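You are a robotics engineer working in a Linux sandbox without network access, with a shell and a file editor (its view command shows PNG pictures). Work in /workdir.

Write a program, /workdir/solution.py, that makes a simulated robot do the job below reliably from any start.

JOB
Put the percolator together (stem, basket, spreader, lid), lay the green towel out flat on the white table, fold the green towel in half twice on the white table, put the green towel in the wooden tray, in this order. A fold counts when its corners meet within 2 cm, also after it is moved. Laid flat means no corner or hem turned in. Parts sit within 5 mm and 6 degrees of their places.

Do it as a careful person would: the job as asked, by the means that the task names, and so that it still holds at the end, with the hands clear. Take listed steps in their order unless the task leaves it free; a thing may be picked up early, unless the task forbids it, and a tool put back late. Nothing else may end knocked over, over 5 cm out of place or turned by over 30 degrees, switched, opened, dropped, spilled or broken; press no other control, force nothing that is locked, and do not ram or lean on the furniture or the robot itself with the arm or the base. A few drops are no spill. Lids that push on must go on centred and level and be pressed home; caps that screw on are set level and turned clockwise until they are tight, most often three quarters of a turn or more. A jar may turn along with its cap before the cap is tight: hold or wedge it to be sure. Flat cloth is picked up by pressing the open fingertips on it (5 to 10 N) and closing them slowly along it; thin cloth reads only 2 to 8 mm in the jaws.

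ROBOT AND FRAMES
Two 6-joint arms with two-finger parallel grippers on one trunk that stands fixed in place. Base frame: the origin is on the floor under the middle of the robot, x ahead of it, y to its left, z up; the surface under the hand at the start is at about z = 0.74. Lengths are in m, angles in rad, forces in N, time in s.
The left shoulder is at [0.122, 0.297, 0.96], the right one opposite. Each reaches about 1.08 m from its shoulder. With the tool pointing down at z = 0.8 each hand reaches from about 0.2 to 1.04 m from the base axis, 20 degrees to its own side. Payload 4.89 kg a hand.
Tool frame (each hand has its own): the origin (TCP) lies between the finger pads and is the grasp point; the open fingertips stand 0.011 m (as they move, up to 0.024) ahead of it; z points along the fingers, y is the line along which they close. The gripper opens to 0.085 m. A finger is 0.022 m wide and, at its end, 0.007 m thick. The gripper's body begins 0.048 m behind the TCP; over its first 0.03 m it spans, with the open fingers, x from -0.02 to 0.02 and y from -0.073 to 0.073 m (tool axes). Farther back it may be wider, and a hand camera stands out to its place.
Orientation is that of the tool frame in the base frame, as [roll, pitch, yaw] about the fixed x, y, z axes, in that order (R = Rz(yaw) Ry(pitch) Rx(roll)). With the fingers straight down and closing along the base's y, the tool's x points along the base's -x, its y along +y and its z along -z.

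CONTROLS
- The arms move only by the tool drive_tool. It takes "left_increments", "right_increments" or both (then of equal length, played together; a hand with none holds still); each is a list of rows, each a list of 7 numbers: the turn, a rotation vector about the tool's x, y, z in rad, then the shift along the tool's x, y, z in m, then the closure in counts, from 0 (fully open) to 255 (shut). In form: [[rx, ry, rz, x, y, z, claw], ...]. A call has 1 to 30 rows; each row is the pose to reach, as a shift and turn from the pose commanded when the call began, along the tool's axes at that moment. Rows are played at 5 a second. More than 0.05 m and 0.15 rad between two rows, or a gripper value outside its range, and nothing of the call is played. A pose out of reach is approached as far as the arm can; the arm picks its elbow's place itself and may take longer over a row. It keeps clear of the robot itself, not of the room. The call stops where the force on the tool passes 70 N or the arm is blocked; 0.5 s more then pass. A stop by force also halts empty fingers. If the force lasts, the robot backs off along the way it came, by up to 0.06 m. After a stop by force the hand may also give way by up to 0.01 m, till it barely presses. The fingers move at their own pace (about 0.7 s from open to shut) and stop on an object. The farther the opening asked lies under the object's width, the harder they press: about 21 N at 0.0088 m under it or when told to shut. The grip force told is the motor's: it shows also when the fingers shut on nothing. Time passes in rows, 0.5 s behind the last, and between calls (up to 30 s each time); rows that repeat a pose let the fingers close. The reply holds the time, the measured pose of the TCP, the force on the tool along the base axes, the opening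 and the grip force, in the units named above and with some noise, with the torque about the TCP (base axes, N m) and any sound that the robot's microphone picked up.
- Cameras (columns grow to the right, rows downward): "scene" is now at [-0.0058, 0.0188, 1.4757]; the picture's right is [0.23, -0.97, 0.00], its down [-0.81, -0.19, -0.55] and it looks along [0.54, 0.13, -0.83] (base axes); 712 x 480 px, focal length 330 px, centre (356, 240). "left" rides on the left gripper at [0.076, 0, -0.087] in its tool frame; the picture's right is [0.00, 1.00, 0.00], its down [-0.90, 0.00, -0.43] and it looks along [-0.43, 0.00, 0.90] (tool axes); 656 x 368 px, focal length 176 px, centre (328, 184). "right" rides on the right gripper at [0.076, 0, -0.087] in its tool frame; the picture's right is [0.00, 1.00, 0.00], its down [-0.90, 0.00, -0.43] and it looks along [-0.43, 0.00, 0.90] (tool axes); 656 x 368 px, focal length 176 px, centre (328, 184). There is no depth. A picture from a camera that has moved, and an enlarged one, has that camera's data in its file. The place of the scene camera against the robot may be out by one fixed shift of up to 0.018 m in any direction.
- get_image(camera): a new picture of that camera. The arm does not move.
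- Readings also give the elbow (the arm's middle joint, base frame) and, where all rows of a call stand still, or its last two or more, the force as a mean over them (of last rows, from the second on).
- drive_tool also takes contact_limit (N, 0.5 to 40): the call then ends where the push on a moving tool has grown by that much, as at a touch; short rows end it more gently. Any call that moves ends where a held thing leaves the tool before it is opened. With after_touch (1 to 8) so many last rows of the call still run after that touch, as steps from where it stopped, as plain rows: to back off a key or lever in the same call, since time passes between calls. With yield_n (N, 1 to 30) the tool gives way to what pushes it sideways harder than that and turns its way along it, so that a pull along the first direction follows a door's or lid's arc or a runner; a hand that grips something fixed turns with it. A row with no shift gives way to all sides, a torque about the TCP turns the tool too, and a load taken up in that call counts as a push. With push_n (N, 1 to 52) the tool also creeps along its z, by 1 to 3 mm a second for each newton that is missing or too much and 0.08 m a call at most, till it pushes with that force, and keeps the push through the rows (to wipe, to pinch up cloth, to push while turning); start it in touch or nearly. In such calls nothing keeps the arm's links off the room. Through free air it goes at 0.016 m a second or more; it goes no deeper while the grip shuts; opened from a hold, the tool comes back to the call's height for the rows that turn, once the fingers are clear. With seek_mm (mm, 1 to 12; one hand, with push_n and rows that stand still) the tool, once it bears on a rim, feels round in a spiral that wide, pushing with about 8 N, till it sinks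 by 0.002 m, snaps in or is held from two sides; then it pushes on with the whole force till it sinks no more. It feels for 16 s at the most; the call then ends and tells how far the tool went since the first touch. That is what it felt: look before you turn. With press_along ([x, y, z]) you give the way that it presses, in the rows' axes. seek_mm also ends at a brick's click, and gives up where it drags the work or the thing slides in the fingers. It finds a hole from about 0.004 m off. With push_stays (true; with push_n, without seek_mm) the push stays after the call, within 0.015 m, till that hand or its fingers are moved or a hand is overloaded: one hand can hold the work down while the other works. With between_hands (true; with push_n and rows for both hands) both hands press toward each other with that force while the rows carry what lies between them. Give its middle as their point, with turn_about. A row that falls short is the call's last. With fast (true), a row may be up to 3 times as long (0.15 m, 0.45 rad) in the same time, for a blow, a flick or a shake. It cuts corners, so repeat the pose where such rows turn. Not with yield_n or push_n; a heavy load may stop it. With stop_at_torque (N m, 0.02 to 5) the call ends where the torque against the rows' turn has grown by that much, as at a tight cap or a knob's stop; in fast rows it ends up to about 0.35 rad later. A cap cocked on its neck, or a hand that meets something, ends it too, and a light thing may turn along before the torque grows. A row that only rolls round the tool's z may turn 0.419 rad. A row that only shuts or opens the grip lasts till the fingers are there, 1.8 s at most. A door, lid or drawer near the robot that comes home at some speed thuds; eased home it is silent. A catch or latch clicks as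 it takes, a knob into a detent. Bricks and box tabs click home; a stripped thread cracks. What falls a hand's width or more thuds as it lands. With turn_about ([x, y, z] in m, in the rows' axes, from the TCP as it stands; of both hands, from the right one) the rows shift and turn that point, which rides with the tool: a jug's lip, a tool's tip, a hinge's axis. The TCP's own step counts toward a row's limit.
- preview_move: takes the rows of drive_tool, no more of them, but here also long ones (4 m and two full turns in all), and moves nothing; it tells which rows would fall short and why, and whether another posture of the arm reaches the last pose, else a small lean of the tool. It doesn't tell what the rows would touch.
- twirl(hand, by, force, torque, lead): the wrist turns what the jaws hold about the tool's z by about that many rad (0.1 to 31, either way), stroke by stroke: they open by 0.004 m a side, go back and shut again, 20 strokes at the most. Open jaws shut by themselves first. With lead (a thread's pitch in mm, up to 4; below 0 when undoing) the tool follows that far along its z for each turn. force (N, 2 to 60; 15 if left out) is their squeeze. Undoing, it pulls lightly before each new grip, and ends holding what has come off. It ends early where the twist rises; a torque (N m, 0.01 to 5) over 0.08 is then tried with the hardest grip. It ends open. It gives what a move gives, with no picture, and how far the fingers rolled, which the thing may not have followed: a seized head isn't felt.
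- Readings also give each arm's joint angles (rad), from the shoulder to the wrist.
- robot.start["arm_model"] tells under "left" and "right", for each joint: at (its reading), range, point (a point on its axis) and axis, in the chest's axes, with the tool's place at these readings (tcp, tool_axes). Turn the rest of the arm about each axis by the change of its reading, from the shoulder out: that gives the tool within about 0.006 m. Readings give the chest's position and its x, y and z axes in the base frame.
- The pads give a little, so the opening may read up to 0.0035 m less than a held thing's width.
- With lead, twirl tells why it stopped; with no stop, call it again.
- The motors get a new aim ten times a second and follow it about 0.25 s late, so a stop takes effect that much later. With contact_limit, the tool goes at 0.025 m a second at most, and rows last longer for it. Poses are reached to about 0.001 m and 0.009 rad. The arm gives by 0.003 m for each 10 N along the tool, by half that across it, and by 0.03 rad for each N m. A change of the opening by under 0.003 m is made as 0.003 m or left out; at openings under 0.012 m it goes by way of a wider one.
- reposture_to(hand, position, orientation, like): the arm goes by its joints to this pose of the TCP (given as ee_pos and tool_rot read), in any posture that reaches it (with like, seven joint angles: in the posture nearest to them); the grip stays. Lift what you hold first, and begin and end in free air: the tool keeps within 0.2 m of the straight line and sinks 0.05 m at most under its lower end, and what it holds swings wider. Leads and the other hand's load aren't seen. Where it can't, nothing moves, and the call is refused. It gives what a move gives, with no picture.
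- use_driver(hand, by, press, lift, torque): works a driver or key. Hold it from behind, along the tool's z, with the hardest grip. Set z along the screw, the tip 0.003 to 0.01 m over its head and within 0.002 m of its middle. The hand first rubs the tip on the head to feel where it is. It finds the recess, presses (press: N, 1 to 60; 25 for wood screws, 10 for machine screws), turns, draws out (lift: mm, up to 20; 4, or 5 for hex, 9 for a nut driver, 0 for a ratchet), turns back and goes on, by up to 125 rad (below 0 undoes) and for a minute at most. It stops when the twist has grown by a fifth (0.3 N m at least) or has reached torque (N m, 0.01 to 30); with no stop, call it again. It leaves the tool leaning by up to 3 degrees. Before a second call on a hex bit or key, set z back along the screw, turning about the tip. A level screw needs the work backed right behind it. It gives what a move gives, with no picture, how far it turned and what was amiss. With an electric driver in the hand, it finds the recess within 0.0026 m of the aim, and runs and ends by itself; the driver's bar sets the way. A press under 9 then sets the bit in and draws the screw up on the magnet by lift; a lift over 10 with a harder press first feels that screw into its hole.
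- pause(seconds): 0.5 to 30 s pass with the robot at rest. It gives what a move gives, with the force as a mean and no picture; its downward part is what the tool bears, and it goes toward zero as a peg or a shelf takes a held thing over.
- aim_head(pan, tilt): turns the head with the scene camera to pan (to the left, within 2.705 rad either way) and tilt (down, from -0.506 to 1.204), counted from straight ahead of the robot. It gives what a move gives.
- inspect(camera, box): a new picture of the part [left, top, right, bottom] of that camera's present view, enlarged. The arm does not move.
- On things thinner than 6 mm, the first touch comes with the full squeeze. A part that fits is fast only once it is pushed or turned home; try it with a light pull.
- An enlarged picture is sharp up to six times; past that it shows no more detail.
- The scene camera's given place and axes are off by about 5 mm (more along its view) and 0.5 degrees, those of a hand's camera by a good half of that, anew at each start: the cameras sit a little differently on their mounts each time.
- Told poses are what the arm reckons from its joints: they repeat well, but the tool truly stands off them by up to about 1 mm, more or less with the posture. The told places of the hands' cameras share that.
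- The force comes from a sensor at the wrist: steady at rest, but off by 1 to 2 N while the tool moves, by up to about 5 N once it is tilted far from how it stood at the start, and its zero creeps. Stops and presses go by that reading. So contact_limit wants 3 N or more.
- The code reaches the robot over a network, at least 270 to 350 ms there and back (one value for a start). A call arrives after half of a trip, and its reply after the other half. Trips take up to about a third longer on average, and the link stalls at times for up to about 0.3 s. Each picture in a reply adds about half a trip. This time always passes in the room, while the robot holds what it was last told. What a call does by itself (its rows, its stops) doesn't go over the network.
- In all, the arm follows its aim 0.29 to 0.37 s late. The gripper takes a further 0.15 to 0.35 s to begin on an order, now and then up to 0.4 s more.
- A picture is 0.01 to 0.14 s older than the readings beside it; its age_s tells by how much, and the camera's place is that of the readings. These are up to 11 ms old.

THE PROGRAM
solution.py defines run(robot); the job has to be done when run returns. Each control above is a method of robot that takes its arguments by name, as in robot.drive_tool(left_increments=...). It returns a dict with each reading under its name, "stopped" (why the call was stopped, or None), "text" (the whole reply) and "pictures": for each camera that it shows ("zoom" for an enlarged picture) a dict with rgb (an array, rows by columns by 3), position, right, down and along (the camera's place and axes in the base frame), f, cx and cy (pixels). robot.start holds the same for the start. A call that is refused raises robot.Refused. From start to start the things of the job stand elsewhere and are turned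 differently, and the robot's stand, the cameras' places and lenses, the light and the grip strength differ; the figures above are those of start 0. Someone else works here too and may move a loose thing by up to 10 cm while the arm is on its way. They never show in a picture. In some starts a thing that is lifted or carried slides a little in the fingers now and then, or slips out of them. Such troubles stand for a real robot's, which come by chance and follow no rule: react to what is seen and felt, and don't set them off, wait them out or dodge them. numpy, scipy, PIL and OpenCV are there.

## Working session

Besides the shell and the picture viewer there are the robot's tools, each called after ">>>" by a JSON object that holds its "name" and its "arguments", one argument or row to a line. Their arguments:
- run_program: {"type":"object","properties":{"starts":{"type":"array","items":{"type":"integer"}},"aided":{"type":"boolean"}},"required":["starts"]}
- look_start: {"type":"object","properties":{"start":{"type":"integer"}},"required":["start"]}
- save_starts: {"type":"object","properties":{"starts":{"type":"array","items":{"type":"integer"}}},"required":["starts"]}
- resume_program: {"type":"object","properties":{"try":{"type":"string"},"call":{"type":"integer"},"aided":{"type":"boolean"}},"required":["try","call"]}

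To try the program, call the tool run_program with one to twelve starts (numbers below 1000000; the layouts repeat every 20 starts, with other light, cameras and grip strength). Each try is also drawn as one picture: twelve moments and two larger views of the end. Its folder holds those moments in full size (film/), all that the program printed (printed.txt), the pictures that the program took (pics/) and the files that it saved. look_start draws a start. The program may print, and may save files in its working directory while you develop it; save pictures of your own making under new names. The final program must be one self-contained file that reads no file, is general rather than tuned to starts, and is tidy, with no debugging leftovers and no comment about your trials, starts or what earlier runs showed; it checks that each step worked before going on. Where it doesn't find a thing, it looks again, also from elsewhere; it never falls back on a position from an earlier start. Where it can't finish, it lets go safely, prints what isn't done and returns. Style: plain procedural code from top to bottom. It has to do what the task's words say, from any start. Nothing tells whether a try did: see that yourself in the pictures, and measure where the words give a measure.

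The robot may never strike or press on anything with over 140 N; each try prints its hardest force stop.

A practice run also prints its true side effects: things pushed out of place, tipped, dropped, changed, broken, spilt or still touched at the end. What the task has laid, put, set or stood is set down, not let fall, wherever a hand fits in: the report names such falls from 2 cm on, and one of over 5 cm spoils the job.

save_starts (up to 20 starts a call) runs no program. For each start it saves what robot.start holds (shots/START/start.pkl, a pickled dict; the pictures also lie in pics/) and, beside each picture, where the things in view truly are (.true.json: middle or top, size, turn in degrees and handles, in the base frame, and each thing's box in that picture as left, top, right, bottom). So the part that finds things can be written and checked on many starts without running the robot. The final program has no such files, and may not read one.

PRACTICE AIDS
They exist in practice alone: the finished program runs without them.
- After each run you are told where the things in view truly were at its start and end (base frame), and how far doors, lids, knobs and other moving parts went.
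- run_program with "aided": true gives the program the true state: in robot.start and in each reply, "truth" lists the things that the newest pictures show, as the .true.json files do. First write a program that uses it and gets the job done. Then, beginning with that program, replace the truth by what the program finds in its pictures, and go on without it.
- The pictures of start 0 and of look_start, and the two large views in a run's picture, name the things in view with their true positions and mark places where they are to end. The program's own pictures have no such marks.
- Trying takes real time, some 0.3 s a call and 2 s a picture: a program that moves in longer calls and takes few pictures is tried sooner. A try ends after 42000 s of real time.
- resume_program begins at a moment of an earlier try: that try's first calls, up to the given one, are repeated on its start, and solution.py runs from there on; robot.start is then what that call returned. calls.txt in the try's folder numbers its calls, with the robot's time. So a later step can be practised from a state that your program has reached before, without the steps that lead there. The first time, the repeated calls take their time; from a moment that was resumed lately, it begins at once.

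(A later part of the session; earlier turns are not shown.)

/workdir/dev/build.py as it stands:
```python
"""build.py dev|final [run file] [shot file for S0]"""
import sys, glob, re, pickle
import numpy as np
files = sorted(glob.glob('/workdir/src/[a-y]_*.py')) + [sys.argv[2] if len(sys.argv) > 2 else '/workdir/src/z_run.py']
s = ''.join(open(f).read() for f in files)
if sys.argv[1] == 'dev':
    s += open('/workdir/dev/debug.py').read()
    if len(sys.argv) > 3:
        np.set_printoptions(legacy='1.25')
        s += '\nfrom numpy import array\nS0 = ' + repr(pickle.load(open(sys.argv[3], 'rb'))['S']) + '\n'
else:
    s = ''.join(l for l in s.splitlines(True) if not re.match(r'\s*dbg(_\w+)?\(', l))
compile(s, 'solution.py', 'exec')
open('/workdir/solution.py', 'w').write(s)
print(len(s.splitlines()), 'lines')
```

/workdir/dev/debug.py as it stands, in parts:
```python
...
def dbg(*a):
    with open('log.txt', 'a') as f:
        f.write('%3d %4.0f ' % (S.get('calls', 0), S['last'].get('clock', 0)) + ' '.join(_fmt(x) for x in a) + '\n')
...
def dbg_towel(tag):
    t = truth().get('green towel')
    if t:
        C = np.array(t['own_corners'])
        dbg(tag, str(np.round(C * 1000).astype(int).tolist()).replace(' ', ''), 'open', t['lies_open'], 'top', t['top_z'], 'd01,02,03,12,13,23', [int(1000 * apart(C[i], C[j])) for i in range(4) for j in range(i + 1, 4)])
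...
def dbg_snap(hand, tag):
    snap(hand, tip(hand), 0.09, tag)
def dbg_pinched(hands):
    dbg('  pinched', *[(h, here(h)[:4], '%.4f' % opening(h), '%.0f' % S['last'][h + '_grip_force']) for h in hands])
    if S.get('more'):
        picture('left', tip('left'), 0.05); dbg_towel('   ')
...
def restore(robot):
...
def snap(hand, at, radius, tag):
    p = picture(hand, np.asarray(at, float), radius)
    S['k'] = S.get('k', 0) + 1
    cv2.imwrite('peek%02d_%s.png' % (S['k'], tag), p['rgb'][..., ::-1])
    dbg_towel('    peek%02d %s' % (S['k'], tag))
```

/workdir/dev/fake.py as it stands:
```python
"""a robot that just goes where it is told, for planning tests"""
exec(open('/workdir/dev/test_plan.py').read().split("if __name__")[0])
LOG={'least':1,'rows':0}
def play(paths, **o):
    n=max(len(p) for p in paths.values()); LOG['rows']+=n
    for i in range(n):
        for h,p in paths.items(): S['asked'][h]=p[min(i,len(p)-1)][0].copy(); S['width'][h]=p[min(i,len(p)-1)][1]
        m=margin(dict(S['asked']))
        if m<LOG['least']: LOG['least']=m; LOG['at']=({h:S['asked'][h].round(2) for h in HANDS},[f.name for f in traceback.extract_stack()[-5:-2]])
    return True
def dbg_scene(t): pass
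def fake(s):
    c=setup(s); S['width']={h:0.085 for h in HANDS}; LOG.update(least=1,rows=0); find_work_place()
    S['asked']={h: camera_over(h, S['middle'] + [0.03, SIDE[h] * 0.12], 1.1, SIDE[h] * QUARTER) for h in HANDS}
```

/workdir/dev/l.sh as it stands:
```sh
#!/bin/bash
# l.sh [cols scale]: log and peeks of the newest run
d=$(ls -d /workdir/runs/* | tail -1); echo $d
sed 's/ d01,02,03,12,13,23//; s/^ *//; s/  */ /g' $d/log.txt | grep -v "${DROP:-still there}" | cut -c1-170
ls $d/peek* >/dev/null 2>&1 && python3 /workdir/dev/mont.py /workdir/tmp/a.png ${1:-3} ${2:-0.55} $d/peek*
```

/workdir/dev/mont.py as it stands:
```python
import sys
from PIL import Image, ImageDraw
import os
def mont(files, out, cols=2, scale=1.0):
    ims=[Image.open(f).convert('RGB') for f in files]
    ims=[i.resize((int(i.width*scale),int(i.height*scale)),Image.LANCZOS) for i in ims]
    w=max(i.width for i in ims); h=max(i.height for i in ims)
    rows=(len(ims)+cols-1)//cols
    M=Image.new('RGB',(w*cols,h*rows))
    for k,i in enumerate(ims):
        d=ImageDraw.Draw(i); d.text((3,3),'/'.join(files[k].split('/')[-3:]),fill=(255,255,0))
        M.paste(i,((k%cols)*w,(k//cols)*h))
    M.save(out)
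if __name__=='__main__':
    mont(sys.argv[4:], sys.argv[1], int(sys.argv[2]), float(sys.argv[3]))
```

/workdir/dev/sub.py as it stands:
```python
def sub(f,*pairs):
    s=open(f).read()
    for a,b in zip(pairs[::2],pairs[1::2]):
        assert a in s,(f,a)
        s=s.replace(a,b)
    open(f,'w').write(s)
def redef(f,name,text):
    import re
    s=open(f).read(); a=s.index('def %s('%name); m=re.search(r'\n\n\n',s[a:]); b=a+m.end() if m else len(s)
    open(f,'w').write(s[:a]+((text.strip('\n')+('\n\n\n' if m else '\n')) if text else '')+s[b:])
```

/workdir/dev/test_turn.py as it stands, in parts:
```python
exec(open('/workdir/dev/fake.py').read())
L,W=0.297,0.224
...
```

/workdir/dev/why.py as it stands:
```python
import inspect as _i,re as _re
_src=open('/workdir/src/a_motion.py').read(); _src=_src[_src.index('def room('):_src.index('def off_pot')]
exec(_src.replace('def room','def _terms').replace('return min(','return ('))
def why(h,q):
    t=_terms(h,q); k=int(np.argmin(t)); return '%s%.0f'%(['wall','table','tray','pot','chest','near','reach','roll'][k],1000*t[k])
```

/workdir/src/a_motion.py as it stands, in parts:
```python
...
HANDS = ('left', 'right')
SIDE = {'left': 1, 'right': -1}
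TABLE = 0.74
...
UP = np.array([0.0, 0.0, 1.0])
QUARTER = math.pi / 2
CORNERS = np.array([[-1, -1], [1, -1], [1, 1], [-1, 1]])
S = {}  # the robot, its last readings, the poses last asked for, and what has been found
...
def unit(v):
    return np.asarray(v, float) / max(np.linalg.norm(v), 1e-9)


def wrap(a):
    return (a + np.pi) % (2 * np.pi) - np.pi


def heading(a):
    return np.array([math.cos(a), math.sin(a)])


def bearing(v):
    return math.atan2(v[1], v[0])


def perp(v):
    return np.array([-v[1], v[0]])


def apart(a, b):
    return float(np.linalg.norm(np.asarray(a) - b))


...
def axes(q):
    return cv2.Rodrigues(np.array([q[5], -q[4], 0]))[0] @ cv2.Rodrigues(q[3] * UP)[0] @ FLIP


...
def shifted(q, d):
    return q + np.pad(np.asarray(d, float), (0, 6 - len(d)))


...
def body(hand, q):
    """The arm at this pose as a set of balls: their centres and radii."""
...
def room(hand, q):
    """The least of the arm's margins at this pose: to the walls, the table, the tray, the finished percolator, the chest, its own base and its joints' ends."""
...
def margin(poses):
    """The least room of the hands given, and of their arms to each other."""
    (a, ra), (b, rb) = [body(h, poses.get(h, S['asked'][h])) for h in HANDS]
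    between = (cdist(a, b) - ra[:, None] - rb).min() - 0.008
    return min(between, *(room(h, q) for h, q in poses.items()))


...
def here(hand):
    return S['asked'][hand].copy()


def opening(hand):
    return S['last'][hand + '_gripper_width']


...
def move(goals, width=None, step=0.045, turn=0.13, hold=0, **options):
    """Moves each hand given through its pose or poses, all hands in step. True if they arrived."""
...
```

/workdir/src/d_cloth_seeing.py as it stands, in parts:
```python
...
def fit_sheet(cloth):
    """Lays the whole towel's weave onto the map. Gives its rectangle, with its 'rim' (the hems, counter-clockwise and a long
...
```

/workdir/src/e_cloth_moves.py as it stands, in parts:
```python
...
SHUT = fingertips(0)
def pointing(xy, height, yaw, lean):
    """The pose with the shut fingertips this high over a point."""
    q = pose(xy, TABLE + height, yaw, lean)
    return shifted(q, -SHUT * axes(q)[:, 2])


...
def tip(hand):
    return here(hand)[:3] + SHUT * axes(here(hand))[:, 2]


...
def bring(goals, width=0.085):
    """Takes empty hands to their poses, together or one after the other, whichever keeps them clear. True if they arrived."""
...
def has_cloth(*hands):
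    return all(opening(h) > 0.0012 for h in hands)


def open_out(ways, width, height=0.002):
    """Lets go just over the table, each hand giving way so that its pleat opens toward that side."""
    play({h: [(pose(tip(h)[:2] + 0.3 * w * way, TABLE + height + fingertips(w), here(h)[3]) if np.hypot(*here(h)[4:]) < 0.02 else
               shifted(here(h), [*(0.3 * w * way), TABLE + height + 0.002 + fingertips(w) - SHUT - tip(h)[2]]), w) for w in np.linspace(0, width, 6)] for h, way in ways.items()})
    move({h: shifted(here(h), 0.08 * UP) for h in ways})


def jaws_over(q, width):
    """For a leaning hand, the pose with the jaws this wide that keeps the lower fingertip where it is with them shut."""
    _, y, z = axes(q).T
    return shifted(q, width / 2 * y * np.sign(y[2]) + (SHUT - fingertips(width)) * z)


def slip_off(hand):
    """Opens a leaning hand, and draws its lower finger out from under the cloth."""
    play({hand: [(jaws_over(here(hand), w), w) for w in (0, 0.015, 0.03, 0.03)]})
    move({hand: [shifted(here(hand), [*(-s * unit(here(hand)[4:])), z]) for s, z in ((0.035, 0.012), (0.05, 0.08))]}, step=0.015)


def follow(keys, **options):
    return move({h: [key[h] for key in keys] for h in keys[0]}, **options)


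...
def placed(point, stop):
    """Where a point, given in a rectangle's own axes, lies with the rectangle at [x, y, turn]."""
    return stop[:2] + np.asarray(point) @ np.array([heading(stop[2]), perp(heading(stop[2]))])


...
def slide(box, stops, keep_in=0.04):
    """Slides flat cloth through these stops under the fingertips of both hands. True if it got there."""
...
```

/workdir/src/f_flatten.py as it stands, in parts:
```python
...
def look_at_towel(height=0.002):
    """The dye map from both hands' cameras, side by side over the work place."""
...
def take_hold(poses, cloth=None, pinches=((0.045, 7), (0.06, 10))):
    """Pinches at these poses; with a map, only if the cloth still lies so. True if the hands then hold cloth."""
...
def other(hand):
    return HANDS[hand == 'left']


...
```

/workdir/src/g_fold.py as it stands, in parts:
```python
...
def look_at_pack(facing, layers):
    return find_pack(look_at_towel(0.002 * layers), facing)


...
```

View /workdir/tmp/a.png

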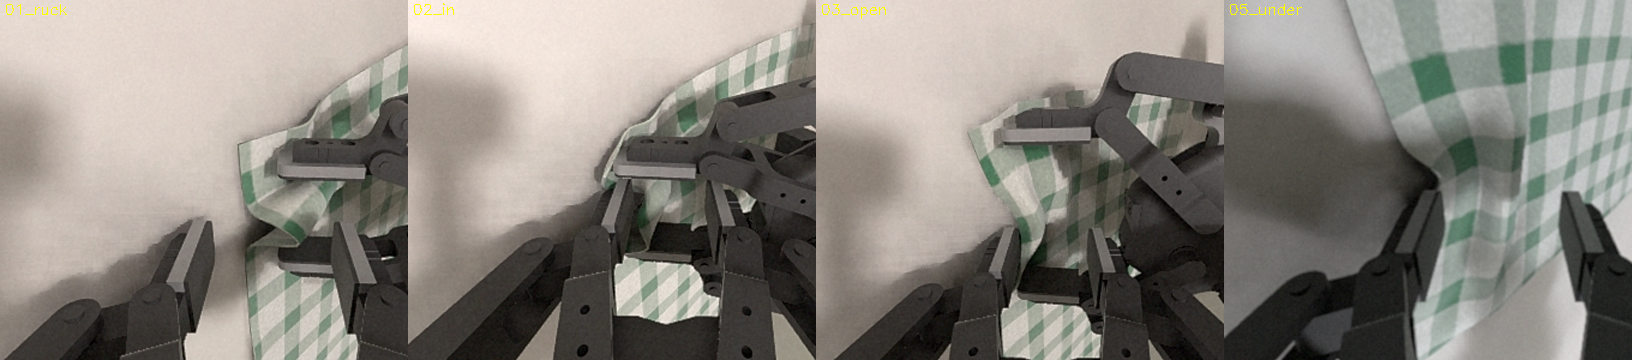

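```bash
cd /workdir && cat > dev/n_edge.py <<'EOF'


def edge_pose(hand, xy, height, inward, lean=0.8, roll=0.0):
    """The pose for holding an edge by its faces, with the fingers pointing across it and the camera on the outer side."""
    return pointing(xy, height, bearing(inward) - SIDE[hand] * (QUARTER - roll), lean * inward)


def tracing(hand, start, end, held):
    """The steps by which the other hand, holding the start of a near edge at this pose, raises it, and this hand gets astride the edge
    and runs along it to its end. A step gives each hand's pose and opening."""
    v, size = unit(end - start), apart(end, start)
    inward, holding_at = -SIDE[hand] * perp(v), (held[:3] + SHUT * axes(held)[:, 2])[:2]
    raised = pointing(start + 0.052 * v + 0.028 * inward, 0.08, held[3], held[4:] - (held[4:] @ inward + 0.2) * inward)
    lowered = pointing(holding_at, 0.02, held[3], held[4:])
    return [{hand: (jaws_over(edge_pose(hand, start + s * v + deep * inward, 0.009 + 0.005 * roll, inward, roll=roll), w), w),
             other(hand): (shifted(lowered + up * (raised - lowered), 0.06 * up * (1 - up) * UP), 0.0)}
            for s, deep, roll, w, up in ((0.05, -0.06, 0.8, 0.085, 1), (0.05, 0.028, 0.8, 0.085, 1), (0.085, 0.028, 0.5, 0.06, 1), (0.13, 0.025, 0.15, 0.04, 0.5),
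                                         (0.17, 0.023, 0, 0.025, 0), (size - 0.02, 0.023, 0, 0.02, 0), (size - 0.02, 0.023, 0, 0.0, 0))]


def poses_of(step):
    return {h: q for h, (q, _) in step.items()}


def play_steps(steps, **options):
    """Goes slowly through steps that give each hand's pose and opening. True if the hands arrived."""
    now, paths = {h: (here(h), S['width'][h]) for h in steps[0]}, {h: [] for h in steps[0]}
    for step in steps:
        n = math.ceil(max(max(apart(step[h][0][:3], q[:3]) / 0.018, apart(step[h][0][3:], q[3:]) / 0.11, abs(step[h][1] - w) / 0.008, 1) for h, (q, w) in now.items()))
        for h, (q, w) in now.items():
            paths[h] += [(q + t * (step[h][0] - q), w + t * (step[h][1] - w)) for t in np.arange(1, n + 1) / n]
        now = step
    return play({h: path + path[-1:] for h, path in paths.items()}, **options)


def fold_arc(starts, ends):
    """The poses that carry two points of a held edge over to their ends."""
    u = unit(sum(ends.values()) - sum(starts.values()))
    return [{h: edge_pose(h, starts[h] + s * (ends[h] - starts[h]), 0.014 + height * apart(ends[h], starts[h]), u, lean) for h in HANDS}
            for s, height, lean in ((0, 0.02, 0.25), (0.19, 0.21, 0.25), (0.425, 0.43, 0.15), (0.555, 0.465, 0.1), (0.76, 0.31, 0), (0.92, 0.12, -0.15), (1, 0, -0.25))]
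EOF
cat > dev/r6_run.py <<'EOF'


def trace(hand, start, end):
    steps = tracing(hand, start, end, here(other(hand)))
    dbg('margins', [margin(poses_of(s)) for s in steps])
    play_steps([{**steps[0], hand: (shifted(steps[0][hand][0], [0, 0.05 * SIDE[hand], 0.03]), 0.085)}] + steps[:2])
    dbg_snap(hand, 'astride')
    play_steps(steps[2:-1])
    dbg_snap(hand, 'end')
    play_steps(steps[-1:])
    dbg_pinched(HANDS)
    dbg_snap(hand, 'shut')


def run(robot):
    restore(robot)
    sheet = fit_sheet(look_at_towel())
    slide(sheet, [[0.72, S['middle'][1] - 0.03, sheet['turn'] - wrap(2 * sheet['turn']) / 2]], 0.045)
    sheet = fit_sheet(look_at_towel())
    dbg_towel('flat')
    C = sheet['rim'][:, 0]
    nr, fr, fl, nl = np.roll(C, -np.argmin(C.sum(1)), 0)
    u, v = unit(fr + fl - nr - nl), unit(nl - nr)
    bring({'left': edge_pose('left', nl, 0.12, u, 0), 'right': edge_pose('right', nr + 0.1 * v - 0.06 * u, 0.08, u)})
    take_hold({'left': edge_pose('left', nl - 0.034 * v + 0.012 * u, 0.005, u, 0)})
    move({'left': edge_pose('left', nl - 0.056 * v + 0.012 * u, 0.02, u, 0)})
    trace('right', nl, nr)
    move({'left': edge_pose('left', nl - 0.056 * v + 0.012 * u, 0.008, u, 0)})
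    open_out({'left': v}, 0.045)
    dbg_snap('left', 'let go')
    move({'left': edge_pose('left', nl - 0.1 * v - 0.06 * u, 0.06, u)}, width=0.085)
    trace('left', nr, nl)
    drag = 0.15
    starts = {h: tip(h)[:2] - drag * u for h in HANDS}
    ends = {'left': fl - (drag + 0.024) * u - 0.02 * v, 'right': fr - (drag + 0.024) * u + 0.02 * v}
    arc = fold_arc(starts, ends)
    dbg('margins', [margin(k) for k in arc], ends)
    follow(arc[:1], step=0.02, hold=1)
    dbg_scene('drawn')
    follow(arc[1:4], step=0.02, hold=1)
    snap('right', [*ends['right'], TABLE], 0.1, 'far')
    follow(arc[4:], step=0.02, hold=1)
    dbg_snap('left', 'down')
    dbg_snap('right', 'down')
    for h in HANDS:
        slip_off(h)
    look_at_pack(np.pi, 2)
    dbg_scene('folded')
EOF
cat > dev/test_fold.py <<'EOF'
exec(open('/workdir/dev/fake.py').read()); exec(open('/workdir/dev/n_edge.py').read()); exec(open('/workdir/dev/why.py').read())
def btw(k):
    (a, ra), (b, rb) = [body(h, k[h]) for h in HANDS]
    return (cdist(a, b) - ra[:, None] - rb).min()
def keys(spot,drag):
    nr,fr,fl,nl=C=placed(CORNERS*np.array([.452,.294])/2,spot); u,v=heading(spot[2]),perp(heading(spot[2]))
    a=tracing('right',nl,nr,edge_pose('left',nl-0.056*v+0.012*u,0.02,u,0)); b=tracing('left',nr,nl,a[-1]['right'][0])
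    arc=fold_arc({'left':nl-0.02*v+(0.023-drag)*u,'right':nr+0.02*v+(0.023-drag)*u},{'left':fl-0.02*v-(0.023+drag)*u,'right':fr+0.02*v-(0.023+drag)*u})
    return [poses_of(s) for s in a[:-1]+b[:-1]]+arc[::3]+[{h:shifted(q,[*(0.04*u),0.015]) for h,q in arc[-1].items()}]
for s in (11,0,3,8,18,1):
    fake(s)
    if s==11:
        for k in keys(np.array([0.72,S['middle'][1]-0.03,0]),0.15): print(why('left',k['left']),why('right',k['right']),round(1000*btw(k)))
    R=[(min(room(h,q) for k in keys(np.array([x,S['middle'][1]+y,t]),d) for h,q in k.items()),x,y,t,d) for x in np.arange(.62,.84,.04) for y in np.arange(-.09,.04,.03) for t in (0,) for d in (0.1,0.15,0.2)]
    print(s,S['table']['at'],np.round(sorted(R)[-3:],3).tolist(),sum(r[0]>0.012 for r in R))
EOF
python3 dev/test_fold.py; cat dev/n_edge.py dev/r6_run.py > dev/r6.py && python3 dev/build.py dev dev/r6.py runs/047_start31/shot027.pkl
```

```text
pot113 chest27 57
pot113 table72 -2
pot113 table74 11
pot109 table68 23
pot71 table62 42
pot71 table55 140
chest25 chest157 57
table70 chest157 -2
table72 chest157 11
table67 chest143 26
table60 table59 60
pot53 table59 164
chest23 chest24 164
pot165 chest164 164
reach97 reach85 164
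reach57 reach46 164
11 [0.625 0.045] [[0.027, 0.74, -0.03, 0.0, 0.15], [0.027, 0.78, -0.09, 0.0, 0.2], [0.029, 0.74, -0.06, 0.0, 0.15]] 6
0 [0.675 0.145] [[0.006, 0.74, -0.06, 0.0, 0.2], [0.007, 0.74, -0.09, 0.0, 0.15], [0.016, 0.78, -0.09, 0.0, 0.2]] 1
3 [0.775 0.195] [[-0.003, 0.78, -0.09, 0.0, 0.2], [-0.0, 0.74, -0.09, 0.0, 0.2], [0.001, 0.7, -0.09, 0.0, 0.15]] 0
8 [0.825 0.195] [[-0.005, 0.78, -0.09, 0.0, 0.2], [-0.003, 0.74, -0.09, 0.0, 0.2], [0.0, 0.7, -0.09, 0.0, 0.15]] 0
18 [ 0.725 -0.005] [[0.029, 0.74, 0.0, 0.0, 0.15], [0.031, 0.78, 0.0, 0.0, 0.2], [0.032, 0.78, -0.03, 0.0, 0.2]] 9
1 [ 0.675 -0.005] [[0.031, 0.78, 0.03, 0.0, 0.2], [0.032, 0.78, 0.0, 0.0, 0.2], [0.033, 0.74, 0.03, 0.0, 0.15]] 5
1911 lines
```

>>> {"name": "resume_program", "arguments": {
  "try": "050_start31",
  "call": 139,
  "aided": true
}}

```text
start 31: the program ran to its end; ended at 413 s after 50 calls; force stops 0; side effects: none; picture: runs/085_start31/film.png
truly, at the start (base frame, m): pump stem middle [0.588, 0.564, 0.811], turned 146.0 degrees; coffee basket middle [0.442, 0.565, 0.769], turned -5.0 degrees; spreader disc middle [0.322, 0.584, 0.755], turned 170.0 degrees; percolator lid middle [0.329, 0.338, 0.767], turned 93.0 degrees; green towel middle [0.491, 0.155, 0.757], its own corners [[0.467, 0.282, 0.741], [0.403, 0.184, 0.741], [0.571, 0.094, 0.741], [0.537, 0.273, 0.741]], 31% lying open; white table top [0.625, 0.045, 0.74], turned -90.0 degrees; linen tray top [0.472, -0.373, 0.745], turned -104.0 degrees; percolator pot middle [0.495, 0.385, 0.814], turned -90.0 degrees; draining board middle [0.425, 0.445, 0.744], turned -90.0 degrees
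truly, at the end (base frame, m): pump stem middle [0.588, 0.564, 0.811], turned 146.0 degrees; coffee basket middle [0.442, 0.565, 0.769], turned -5.0 degrees; spreader disc middle [0.322, 0.584, 0.755], turned 170.0 degrees; percolator lid middle [0.329, 0.338, 0.767], turned 93.0 degrees; green towel middle [0.71, 0.071, 0.742], its own corners [[0.872, -0.146, 0.743], [0.464, 0.051, 0.744], [0.539, 0.276, 0.741], [0.959, 0.135, 0.741]], 94% lying open; white table top [0.625, 0.045, 0.74], turned -90.0 degrees; linen tray top [0.472, -0.373, 0.745], turned -104.0 degrees; percolator pot middle [0.495, 0.385, 0.814], turned -90.0 degrees; wooden tray middle [0.472, -0.373, 0.754], turned -104.0 degrees; draining board middle [0.425, 0.445, 0.744], turned -90.0 degrees
```

```bash
cd /workdir && dev/l.sh 4 0.6
```

```text
/workdir/runs/085_start31
6 313 sheet c1: 2 z 3 b0.04 h0.04 s 5 | c0: 1 z 3 b0.02 h0.13 s16 | c3: 4 z 1 b0.27 h0.13 s 7 | c2: 3 z 1 b0.00 h0.03 s14 | 0.980 0.750
6 313 slide -0.160 [0.5284 0.0426 0.0605] (0.720 0.019 0.000) hands [0.3771 0.0947 0.7653 0.0303] [ 0.6796 -0.0096 0.7653 0.0303]
15 334 sheet c3: 7 z 1 b0.40 h0.19 s12 | c2: 3 z 1 b0.00 h0.01 s11 | c1: 2 z 3 b0.00 h0.05 s 2 | c0: 2 z 3 b0.04 h0.48 s10 | 0.990 0.749
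15 334 flat [[945,-129,743],[489,-122,743],[493,170,741],[936,164,741]] open 0.990 top 0.749 (456 541 293 292 530 443)
17 344 margins (0.028 -0.010 0.003 0.015 0.035 0.056 0.049)
19 349 peek01 astride [[945,-129,743],[489,-122,743],[493,170,741],[936,164,741]] open 0.990 top 0.749 (456 541 293 292 530 443)
21 354 peek02 end [[945,-129,743],[489,-122,743],[493,170,741],[936,164,741]] open 0.990 top 0.749 (456 541 293 292 530 443)
22 357 pinched (left [ 0.5067 0.1121 0.7843 -1.5902] 0.0000 21) (right [ 0.4969 -0.1016 0.7659 1.5552] 0.0000 20)
23 357 peek03 shut [[945,-129,743],[489,-122,743],[493,170,741],[936,164,741]] open 0.990 top 0.749 (456 541 293 292 530 443)
27 363 peek04 let go [[944,-129,743],[488,-119,743],[497,176,741],[936,164,741]] open 0.990 top 0.750 (456 541 293 295 529 439)
28 366 margins (0.024 -0.010 0.003 0.018 0.052 0.052 0.046)
30 371 peek05 astride [[945,-129,743],[494,-116,741],[495,173,741],[936,164,741]] open 0.980 top 0.750 (451 541 293 289 523 441)
32 377 peek06 end [[872,-146,743],[465,52,744],[539,276,741],[959,135,741]] open 0.940 top 0.762 (452 537 294 235 500 443)
33 379 pinched (left [ 0.5008 0.1483 0.7659 -1.5864] 0.0000 21) (right [ 0.4969 -0.1016 0.7769 1.5552] 0.0000 20)
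34 379 peek07 shut [[872,-146,743],[465,52,743],[539,276,741],[959,135,741]] open 0.940 top 0.762 (452 537 294 235 500 443)
34 379 margins (0.023 0.085 0.135 0.152 0.152 0.134 0.084) {'left': array([0.7675, 0.1433]), 'right': array([ 0.7734, -0.1072])}
36 383 peek08 drawn [[872,-146,743],[464,51,744],[539,276,741],[959,135,741]] open 0.940 top 0.762 (453 537 294 237 502 443)
38 388 peek09 far [[872,-146,743],[464,51,744],[539,276,741],[959,135,741]] open 0.940 top 0.762 (453 537 294 237 502 443)
40 393 peek10 down [[872,-146,743],[464,51,744],[539,276,741],[959,135,741]] open 0.940 top 0.762 (453 537 294 237 502 443)
41 393 peek11 down [[872,-146,743],[464,51,744],[539,276,741],[959,135,741]] open 0.940 top 0.762 (453 537 294 237 502 443)
49 411 pack #16 [453. 443. 294. 254.] fill 0.979
49 411 truth [[872,-146,743],[464,51,744],[539,276,741],[959,135,741]] open 0.940 top 0.762 (453 537 294 237 502 443)
50 411 peek12 folded [[872,-146,743],[464,51,744],[539,276,741],[959,135,741]] open 0.940 top 0.762 (453 537 294 237 502 443)
50 411 real time 134
```

View /workdir/tmp/a.png

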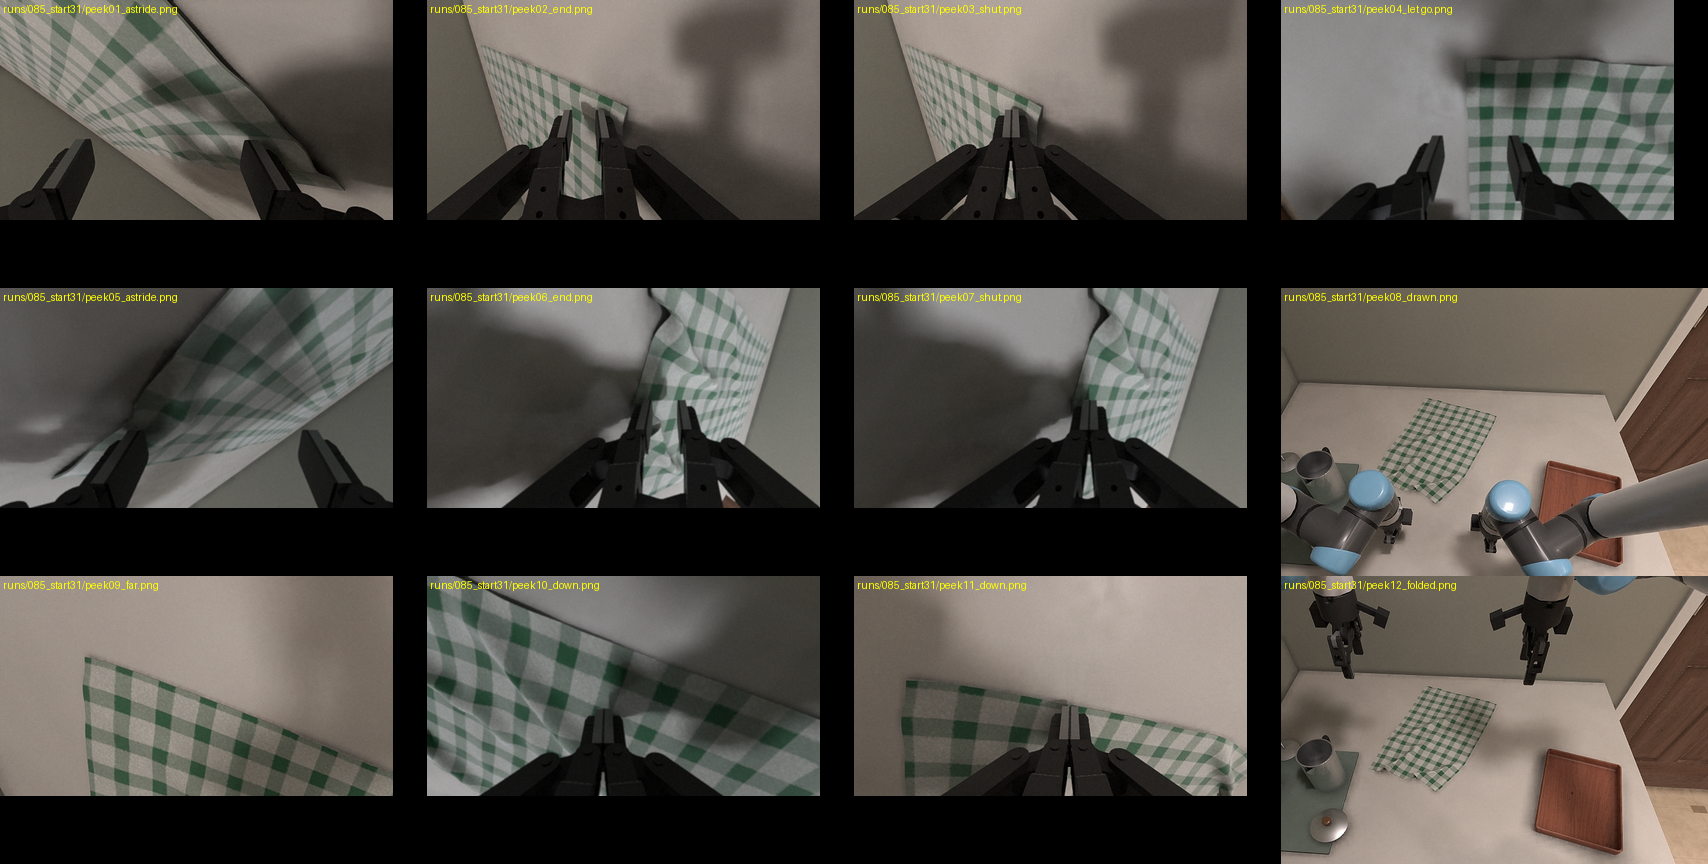

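```bash
cd /workdir && python3 - <<'EOF'
import sys; sys.path.insert(0,'dev')
from sub import *
s=open('dev/r6_run.py').read()
a=s.index("    bring({'left': edge_pose"); b=s.index("    dbg_snap('left', 'let go')")
s=s[:a]+'''    first = max((pointing(nl - 0.034 * v + 0.012 * u, 0.005, bearing(u) + yaw, (0, 0)) for yaw in (-np.pi, np.pi)), key=lambda q: room('left', q))
    assert bring({'left': shifted(first, 0.09 * UP), 'right': edge_pose('right', nr + 0.05 * v - 0.06 * u, 0.08, u)})
    assert take_hold({'left': first})
    move({'left': shifted(first, [*(-0.022 * v), 0.02])})
    trace('right', nl, nr)
    move({'left': shifted(first, [*(-0.022 * v), 0.004])})
    open_out({'left': v}, 0.045)
'''+s[b:]
s=s.replace("    dbg_snap(hand, 'shut')\n","    dbg_snap(hand, 'shut')\n    assert has_cloth(*HANDS)\n")
s=s.replace("    move({'left': edge_pose('left', nl - 0.1 * v - 0.06 * u, 0.06, u)}, width=0.085)","    move({'left': edge_pose('left', nl - 0.05 * v - 0.05 * u, 0.06, u)}, width=0.085)")
open('dev/r6_run.py','w').write(s)
EOF
cat > dev/t20.py <<'EOF'
exec(open('/workdir/dev/fake.py').read()); exec(open('/workdir/dev/n_edge.py').read()); exec(open('/workdir/dev/why.py').read())
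fake(11); nl=np.array([.493,.17]); nr=np.array([.489,-.122]); u=heading(-0.02); v=perp(u)
for yaw in (-np.pi,np.pi,-QUARTER):
    q=pointing(nl - 0.034 * v + 0.012 * u, 0.09, bearing(u) + yaw, (0, 0))
    for s in (0.1,0.05,0):
        r=edge_pose('right', nr + s * v - 0.06 * u, 0.08, u)
        print(why('left',q),why('right',r),margin({'left':q,'right':r}))
EOF
python3 dev/t20.py; cat dev/n_edge.py dev/r6_run.py > dev/r6.py && python3 dev/build.py dev dev/r6.py runs/047_start31/shot027.pkl
```

```text
roll40 chest-10 -0.010045356615235354
roll40 chest-14 -0.014353701935912108
roll40 chest-19 -0.018716368936535596
roll-77 chest-10 -0.0770407054562341
roll-77 chest-14 -0.0770407054562341
roll-77 chest-19 -0.0770407054562341
pot85 chest-10 -0.010045356615235354
pot85 chest-14 -0.014353701935912108
pot85 chest-19 -0.018716368936535596
1913 lines
```

```bash
cd /workdir && sed -i "s/\[\[0.72, S\['middle'\]\[1\] - 0.03/[[0.745, S['middle'][1] - 0.03/; s/nr + 0.05 \* v - 0.06 \* u, 0.08, u)/nr + 0.08 * v - 0.03 * u, 0.08, u, roll=0.8)/; s/nl - 0.05 \* v - 0.05 \* u, 0.06, u)/nl - 0.08 * v - 0.03 * u, 0.08, u, roll=0.8)/" dev/r6_run.py; cat dev/n_edge.py dev/r6_run.py > dev/r6.py && python3 dev/build.py dev dev/r6.py runs/047_start31/shot027.pkl
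```

```text
1913 lines
```

>>> {"name": "resume_program", "arguments": {
  "try": "050_start31",
  "call": 139,
  "aided": true
}}

```text
start 31: the program ran to its end; ended at 403 s after 42 calls; force stops 0; side effects: green towel is still touched; picture: runs/086_start31/film.png
truly, at the start (base frame, m): pump stem middle [0.588, 0.564, 0.811], turned 146.0 degrees; coffee basket middle [0.442, 0.565, 0.769], turned -5.0 degrees; spreader disc middle [0.322, 0.584, 0.755], turned 170.0 degrees; percolator lid middle [0.329, 0.338, 0.767], turned 93.0 degrees; green towel middle [0.491, 0.155, 0.757], its own corners [[0.467, 0.282, 0.741], [0.403, 0.184, 0.741], [0.571, 0.094, 0.741], [0.537, 0.273, 0.741]], 31% lying open; white table top [0.625, 0.045, 0.74], turned -90.0 degrees; linen tray top [0.472, -0.373, 0.745], turned -104.0 degrees; percolator pot middle [0.495, 0.385, 0.814], turned -90.0 degrees; draining board middle [0.425, 0.445, 0.744], turned -90.0 degrees
truly, at the end (base frame, m): pump stem middle [0.588, 0.564, 0.811], turned 146.0 degrees; coffee basket middle [0.442, 0.565, 0.769], turned -5.0 degrees; spreader disc middle [0.322, 0.584, 0.755], turned 170.0 degrees; percolator lid middle [0.329, 0.338, 0.767], turned 93.0 degrees; green towel middle [0.734, 0.009, 0.743], its own corners [[0.95, -0.139, 0.743], [0.516, -0.127, 0.767], [0.652, 0.074, 0.742], [0.952, 0.153, 0.741]], 88% lying open; white table top [0.625, 0.045, 0.74], turned -90.0 degrees; percolator pot middle [0.495, 0.385, 0.814], turned -90.0 degrees; wooden tray middle [0.472, -0.373, 0.754], turned -104.0 degrees; draining board middle [0.425, 0.445, 0.744], turned -90.0 degrees
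 nr, nl)
    ~~~~~^^^^^^^^^^^^^^^^
  File "solution.py", line 1768, in trace
    assert has_cloth(*HANDS)
           ~~~~~~~~~^^^^^^^^
AssertionError
```

```bash
cd /workdir && dev/l.sh 4 0.6
```

```text
/workdir/runs/086_start31
6 313 sheet c1: 2 z 3 b0.05 h0.04 s 5 | c0: 1 z 3 b0.02 h0.11 s15 | c3: 4 z 1 b0.19 h0.09 s 7 | c2: 3 z 1 b0.00 h0.03 s15 | 0.980 0.750
6 313 slide -0.160 [0.5284 0.0426 0.0602] (0.745 0.019 0.000) hands [0.6722 0.1126 0.7653 0.0301] [ 0.3845 -0.0274 0.7653 0.0301]
15 334 sheet c3: 3 z 1 b0.78 h0.48 s10 | c2: 2 z 1 b0.00 h0.01 s10 | c1: 3 z 3 b0.00 h0.06 s13 | c0: 3 z 3 b0.05 h0.94 s10 | 1.000 0.749
15 334 flat [[960,-135,743],[515,-122,743],[515,170,741],[967,157,741]] open 1.000 top 0.749 (445 539 292 292 531 452)
23 362 pinched (left [ 0.5301 0.1346 0.7664 -3.1761] 0.0076 4)
24 364 pinched (left [ 0.529 0.1346 0.7752 -3.1761] 0.0023 26)
25 365 margins (0.033 -0.007 -0.003 -0.008 0.005 0.043 0.043)
27 369 peek01 astride [[958,-135,743],[503,-106,743],[529,126,810],[962,159,741]] open 0.930 top 0.834 (455 506 294 242 530 439)
29 374 peek02 end [[963,-132,743],[524,-134,761],[515,122,747],[960,160,741]] open 0.960 top 0.772 (439 515 292 256 526 446)
30 377 pinched (left [ 0.5297 0.1128 0.7843 -3.1761] 0.0023 25) (right [ 0.5236 -0.1015 0.7659 1.572 ] 0.0021 25)
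31 377 peek03 shut [[963,-132,743],[522,-134,759],[515,122,747],[960,160,741]] open 0.960 top 0.772 (441 515 292 256 527 446)
35 383 peek04 let go [[963,-132,743],[521,-133,759],[511,154,741],[960,160,741]] open 0.990 top 0.763 (442 534 292 287 528 449)
36 388 margins (0.047 -0.010 0.003 0.018 0.052 0.036 0.041)
38 393 peek05 astride [[948,-141,743],[547,-101,843],[506,125,741],[956,153,741]] open 0.880 top 0.843 (415 515 294 251 492 450)
40 400 peek06 end [[950,-139,743],[514,-127,767],[652,74,742],[952,153,741]] open 0.890 top 0.775 (436 366 292 245 520 310)
41 402 pinched (left [ 0.5233 0.1492 0.7659 -1.5696] 0.0000 21) (right [ 0.5236 -0.1015 0.7769 1.572 ] 0.0021 26)
42 402 peek07 shut [[950,-139,743],[516,-127,767],[652,74,742],[952,153,741]] open 0.880 top 0.775 (434 366 292 243 518 310)
42 402 File "solution.py", line 1768, in trace | assert has_cloth(*HANDS) | ~~~~~~~~~^^^^^^^^ | AssertionError
42 402 real time 230
```

View /workdir/tmp/a.png

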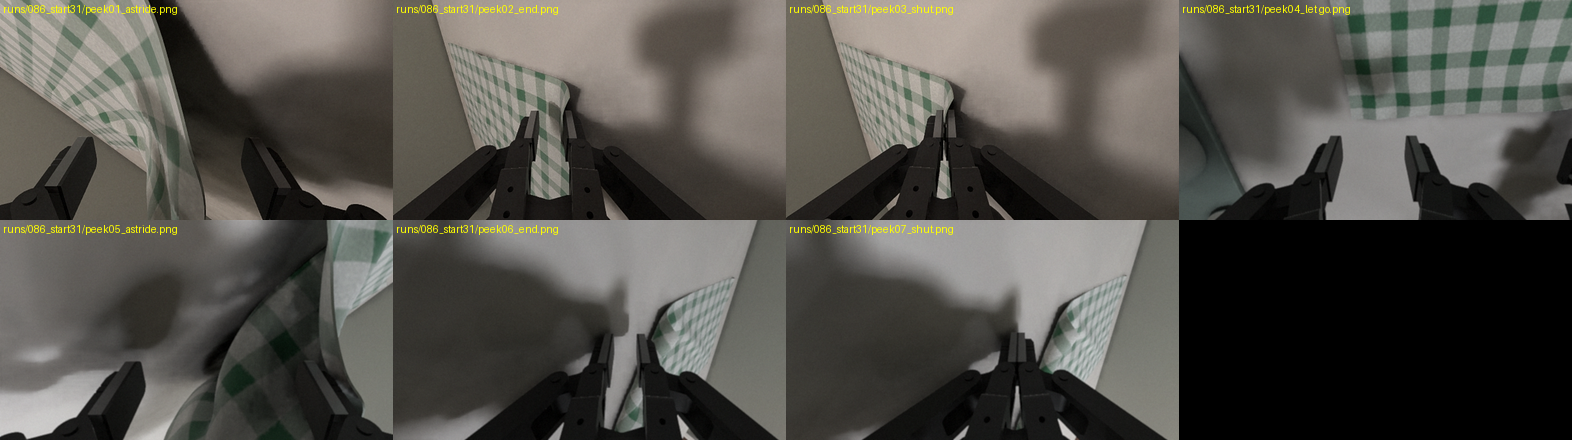

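```bash
cd /workdir && python3 - <<'EOF'
import sys; sys.path.insert(0,'dev')
from sub import *
redef('dev/n_edge.py','tracing','''
def tracing(hand, start, end, held, lift):
    """The steps by which the other hand, holding the start of a near edge at this pose, raises it, and this hand gets astride the edge
    and runs along it to its end. A step gives each hand's pose and opening."""
    v, size = unit(end - start), apart(end, start)
    inward, holding_at = -SIDE[hand] * perp(v), (held[:3] + SHUT * axes(held)[:, 2])[:2]
    raised = pointing(start + lift[0] * v + lift[1] * inward, lift[2], held[3], held[4:] - (held[4:] @ inward + 0.15) * inward)
    lowered = pointing(holding_at, 0.02, held[3], held[4:])
    return [{hand: (jaws_over(edge_pose(hand, start + s * v + deep * inward, 0.009 + 0.005 * roll, inward, roll=roll), w), w),
             other(hand): (shifted(lowered + up * (raised - lowered), 0.03 * up * (1 - up) * UP), 0.0)}
            for s, deep, roll, w, up in ((0.06, -0.04, 0.8, 0.085, 1), (0.06, 0.026, 0.8, 0.085, 1), (0.095, 0.026, 0.5, 0.06, 1), (0.14, 0.024, 0.15, 0.04, 0.5),
                                         (0.18, 0.023, 0, 0.025, 0), (size - 0.015, 0.023, 0, 0.02, 0), (size - 0.015, 0.023, 0, 0.0, 0))]
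''')
sub('dev/r6_run.py','def trace(hand, start, end)','def trace(hand, start, end, lift)','here(other(hand)))','here(other(hand)), lift)',"trace('right', nl, nr)","trace('right', nl, nr, (0.06, 0.028, 0.08))","trace('left', nr, nl)","trace('left', nr, nl, (0.032, 0.02, 0.055))")
EOF
cat dev/n_edge.py dev/r6_run.py > dev/r6.py && python3 dev/build.py dev dev/r6.py runs/047_start31/shot027.pkl
```

```text
1913 lines
```

>>> {"name": "resume_program", "arguments": {
  "try": "050_start31",
  "call": 139,
  "aided": true
}}

```text
start 31: the program ran to its end; ended at 436 s after 58 calls; force stops 0; side effects: none; picture: runs/087_start31/film.png
truly, at the start (base frame, m): pump stem middle [0.588, 0.564, 0.811], turned 146.0 degrees; coffee basket middle [0.442, 0.565, 0.769], turned -5.0 degrees; spreader disc middle [0.322, 0.584, 0.755], turned 170.0 degrees; percolator lid middle [0.329, 0.338, 0.767], turned 93.0 degrees; green towel middle [0.491, 0.155, 0.757], its own corners [[0.467, 0.282, 0.741], [0.403, 0.184, 0.741], [0.571, 0.094, 0.741], [0.537, 0.273, 0.741]], 31% lying open; white table top [0.625, 0.045, 0.74], turned -90.0 degrees; linen tray top [0.472, -0.373, 0.745], turned -104.0 degrees; percolator pot middle [0.495, 0.385, 0.814], turned -90.0 degrees; draining board middle [0.425, 0.445, 0.744], turned -90.0 degrees
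truly, at the end (base frame, m): pump stem middle [0.588, 0.564, 0.811], turned 146.0 degrees; coffee basket middle [0.442, 0.565, 0.769], turned -5.0 degrees; spreader disc middle [0.322, 0.584, 0.755], turned 170.0 degrees; percolator lid middle [0.329, 0.338, 0.767], turned 93.0 degrees; green towel middle [0.709, 0.02, 0.742], its own corners [[0.819, -0.109, 0.741], [0.815, -0.144, 0.741], [0.84, 0.146, 0.746], [0.796, 0.181, 0.741]], 54% lying open; white table top [0.625, 0.045, 0.74], turned -90.0 degrees; linen tray top [0.472, -0.373, 0.745], turned -104.0 degrees; percolator pot middle [0.495, 0.385, 0.814], turned -90.0 degrees; wooden tray middle [0.472, -0.373, 0.754], turned -104.0 degrees; draining board middle [0.425, 0.445, 0.744], turned -90.0 degrees
```

```bash
cd /workdir && DROP='sheet\|slide' dev/l.sh 4 0.6
```

```text
/workdir/runs/087_start31
15 334 flat [[960,-136,743],[515,-122,743],[515,170,741],[967,157,741]] open 1.000 top 0.749 (445 540 293 292 531 452)
23 362 pinched (left [ 0.532 0.1353 0.7663 -3.1766] 0.0067 3)
24 364 pinched (left [ 0.5313 0.1355 0.7753 -3.1766] 0.0023 24)
25 365 margins (0.037 -0.005 -0.003 -0.007 0.015 0.043 0.043)
27 369 peek01 astride [[958,-135,743],[503,-106,743],[528,116,810],[961,159,741]] open 0.920 top 0.834 (455 502 294 233 529 440)
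29 375 peek02 end [[963,-132,743],[525,-135,764],[513,120,747],[960,160,741]] open 0.950 top 0.773 (438 515 292 255 526 448)
30 378 pinched (left [ 0.5298 0.1125 0.7843 -3.1766] 0.0023 24) (right [ 0.5228 -0.1063 0.7659 1.5683] 0.0021 26)
31 378 peek03 shut [[963,-132,743],[521,-134,760],[513,120,747],[960,160,741]] open 0.950 top 0.773 (442 515 292 254 528 448)
35 384 peek04 let go [[963,-132,743],[521,-134,760],[511,157,741],[960,160,741]] open 0.980 top 0.765 (442 536 292 291 528 449)
36 389 margins (0.026 -0.011 0.008 0.033 0.058 0.035 0.040)
38 394 peek05 astride [[952,-139,743],[536,-119,818],[504,161,741],[956,153,741]] open 0.960 top 0.818 (423 539 292 292 506 452)
40 400 peek06 end [[952,-140,743],[520,-134,772],[517,154,778],[956,153,741]] open 0.980 top 0.778 (433 526 293 288 522 440)
41 402 pinched (left [ 0.5235 0.1539 0.7659 -1.5733] 0.0021 26) (right [ 0.5228 -0.1063 0.7769 1.5683] 0.0021 26)
42 402 peek07 shut [[952,-140,743],[520,-134,772],[514,153,775],[955,153,741]] open 0.980 top 0.776 (433 527 293 287 522 442)
42 402 margins (0.046 0.072 0.139 0.157 0.155 0.121 0.072) {'left': array([0.7946, 0.1394]), 'right': array([ 0.7885, -0.111 ])}
44 406 peek08 drawn [[814,-110,743],[381,-129,784],[381,159,797],[797,180,741]] open 0.960 top 0.797 (435 512 290 288 519 420)
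46 411 peek09 far [[814,-110,743],[605,-134,959],[611,147,979],[797,180,741]] open 0.520 top 0.979 (301 403 290 281 427 303)
48 416 peek10 down [[819,-109,743],[795,-141,773],[804,139,790],[796,180,741]] open 0.520 top 0.790 (49 252 289 280 322 64)
49 416 peek11 down [[819,-109,743],[795,-141,773],[804,139,790],[796,180,741]] open 0.520 top 0.790 (49 252 289 280 322 64)
57 434 pack #16 [301. 312. 224. 238.] fill 0.966
57 434 truth [[819,-109,741],[815,-144,741],[840,146,746],[796,181,741]] open 0.540 top 0.759 (35 255 290 291 325 56)
58 434 peek12 folded [[819,-109,741],[815,-144,741],[840,146,746],[796,181,741]] open 0.540 top 0.759 (35 255 290 291 325 56)
58 434 real time 324
```

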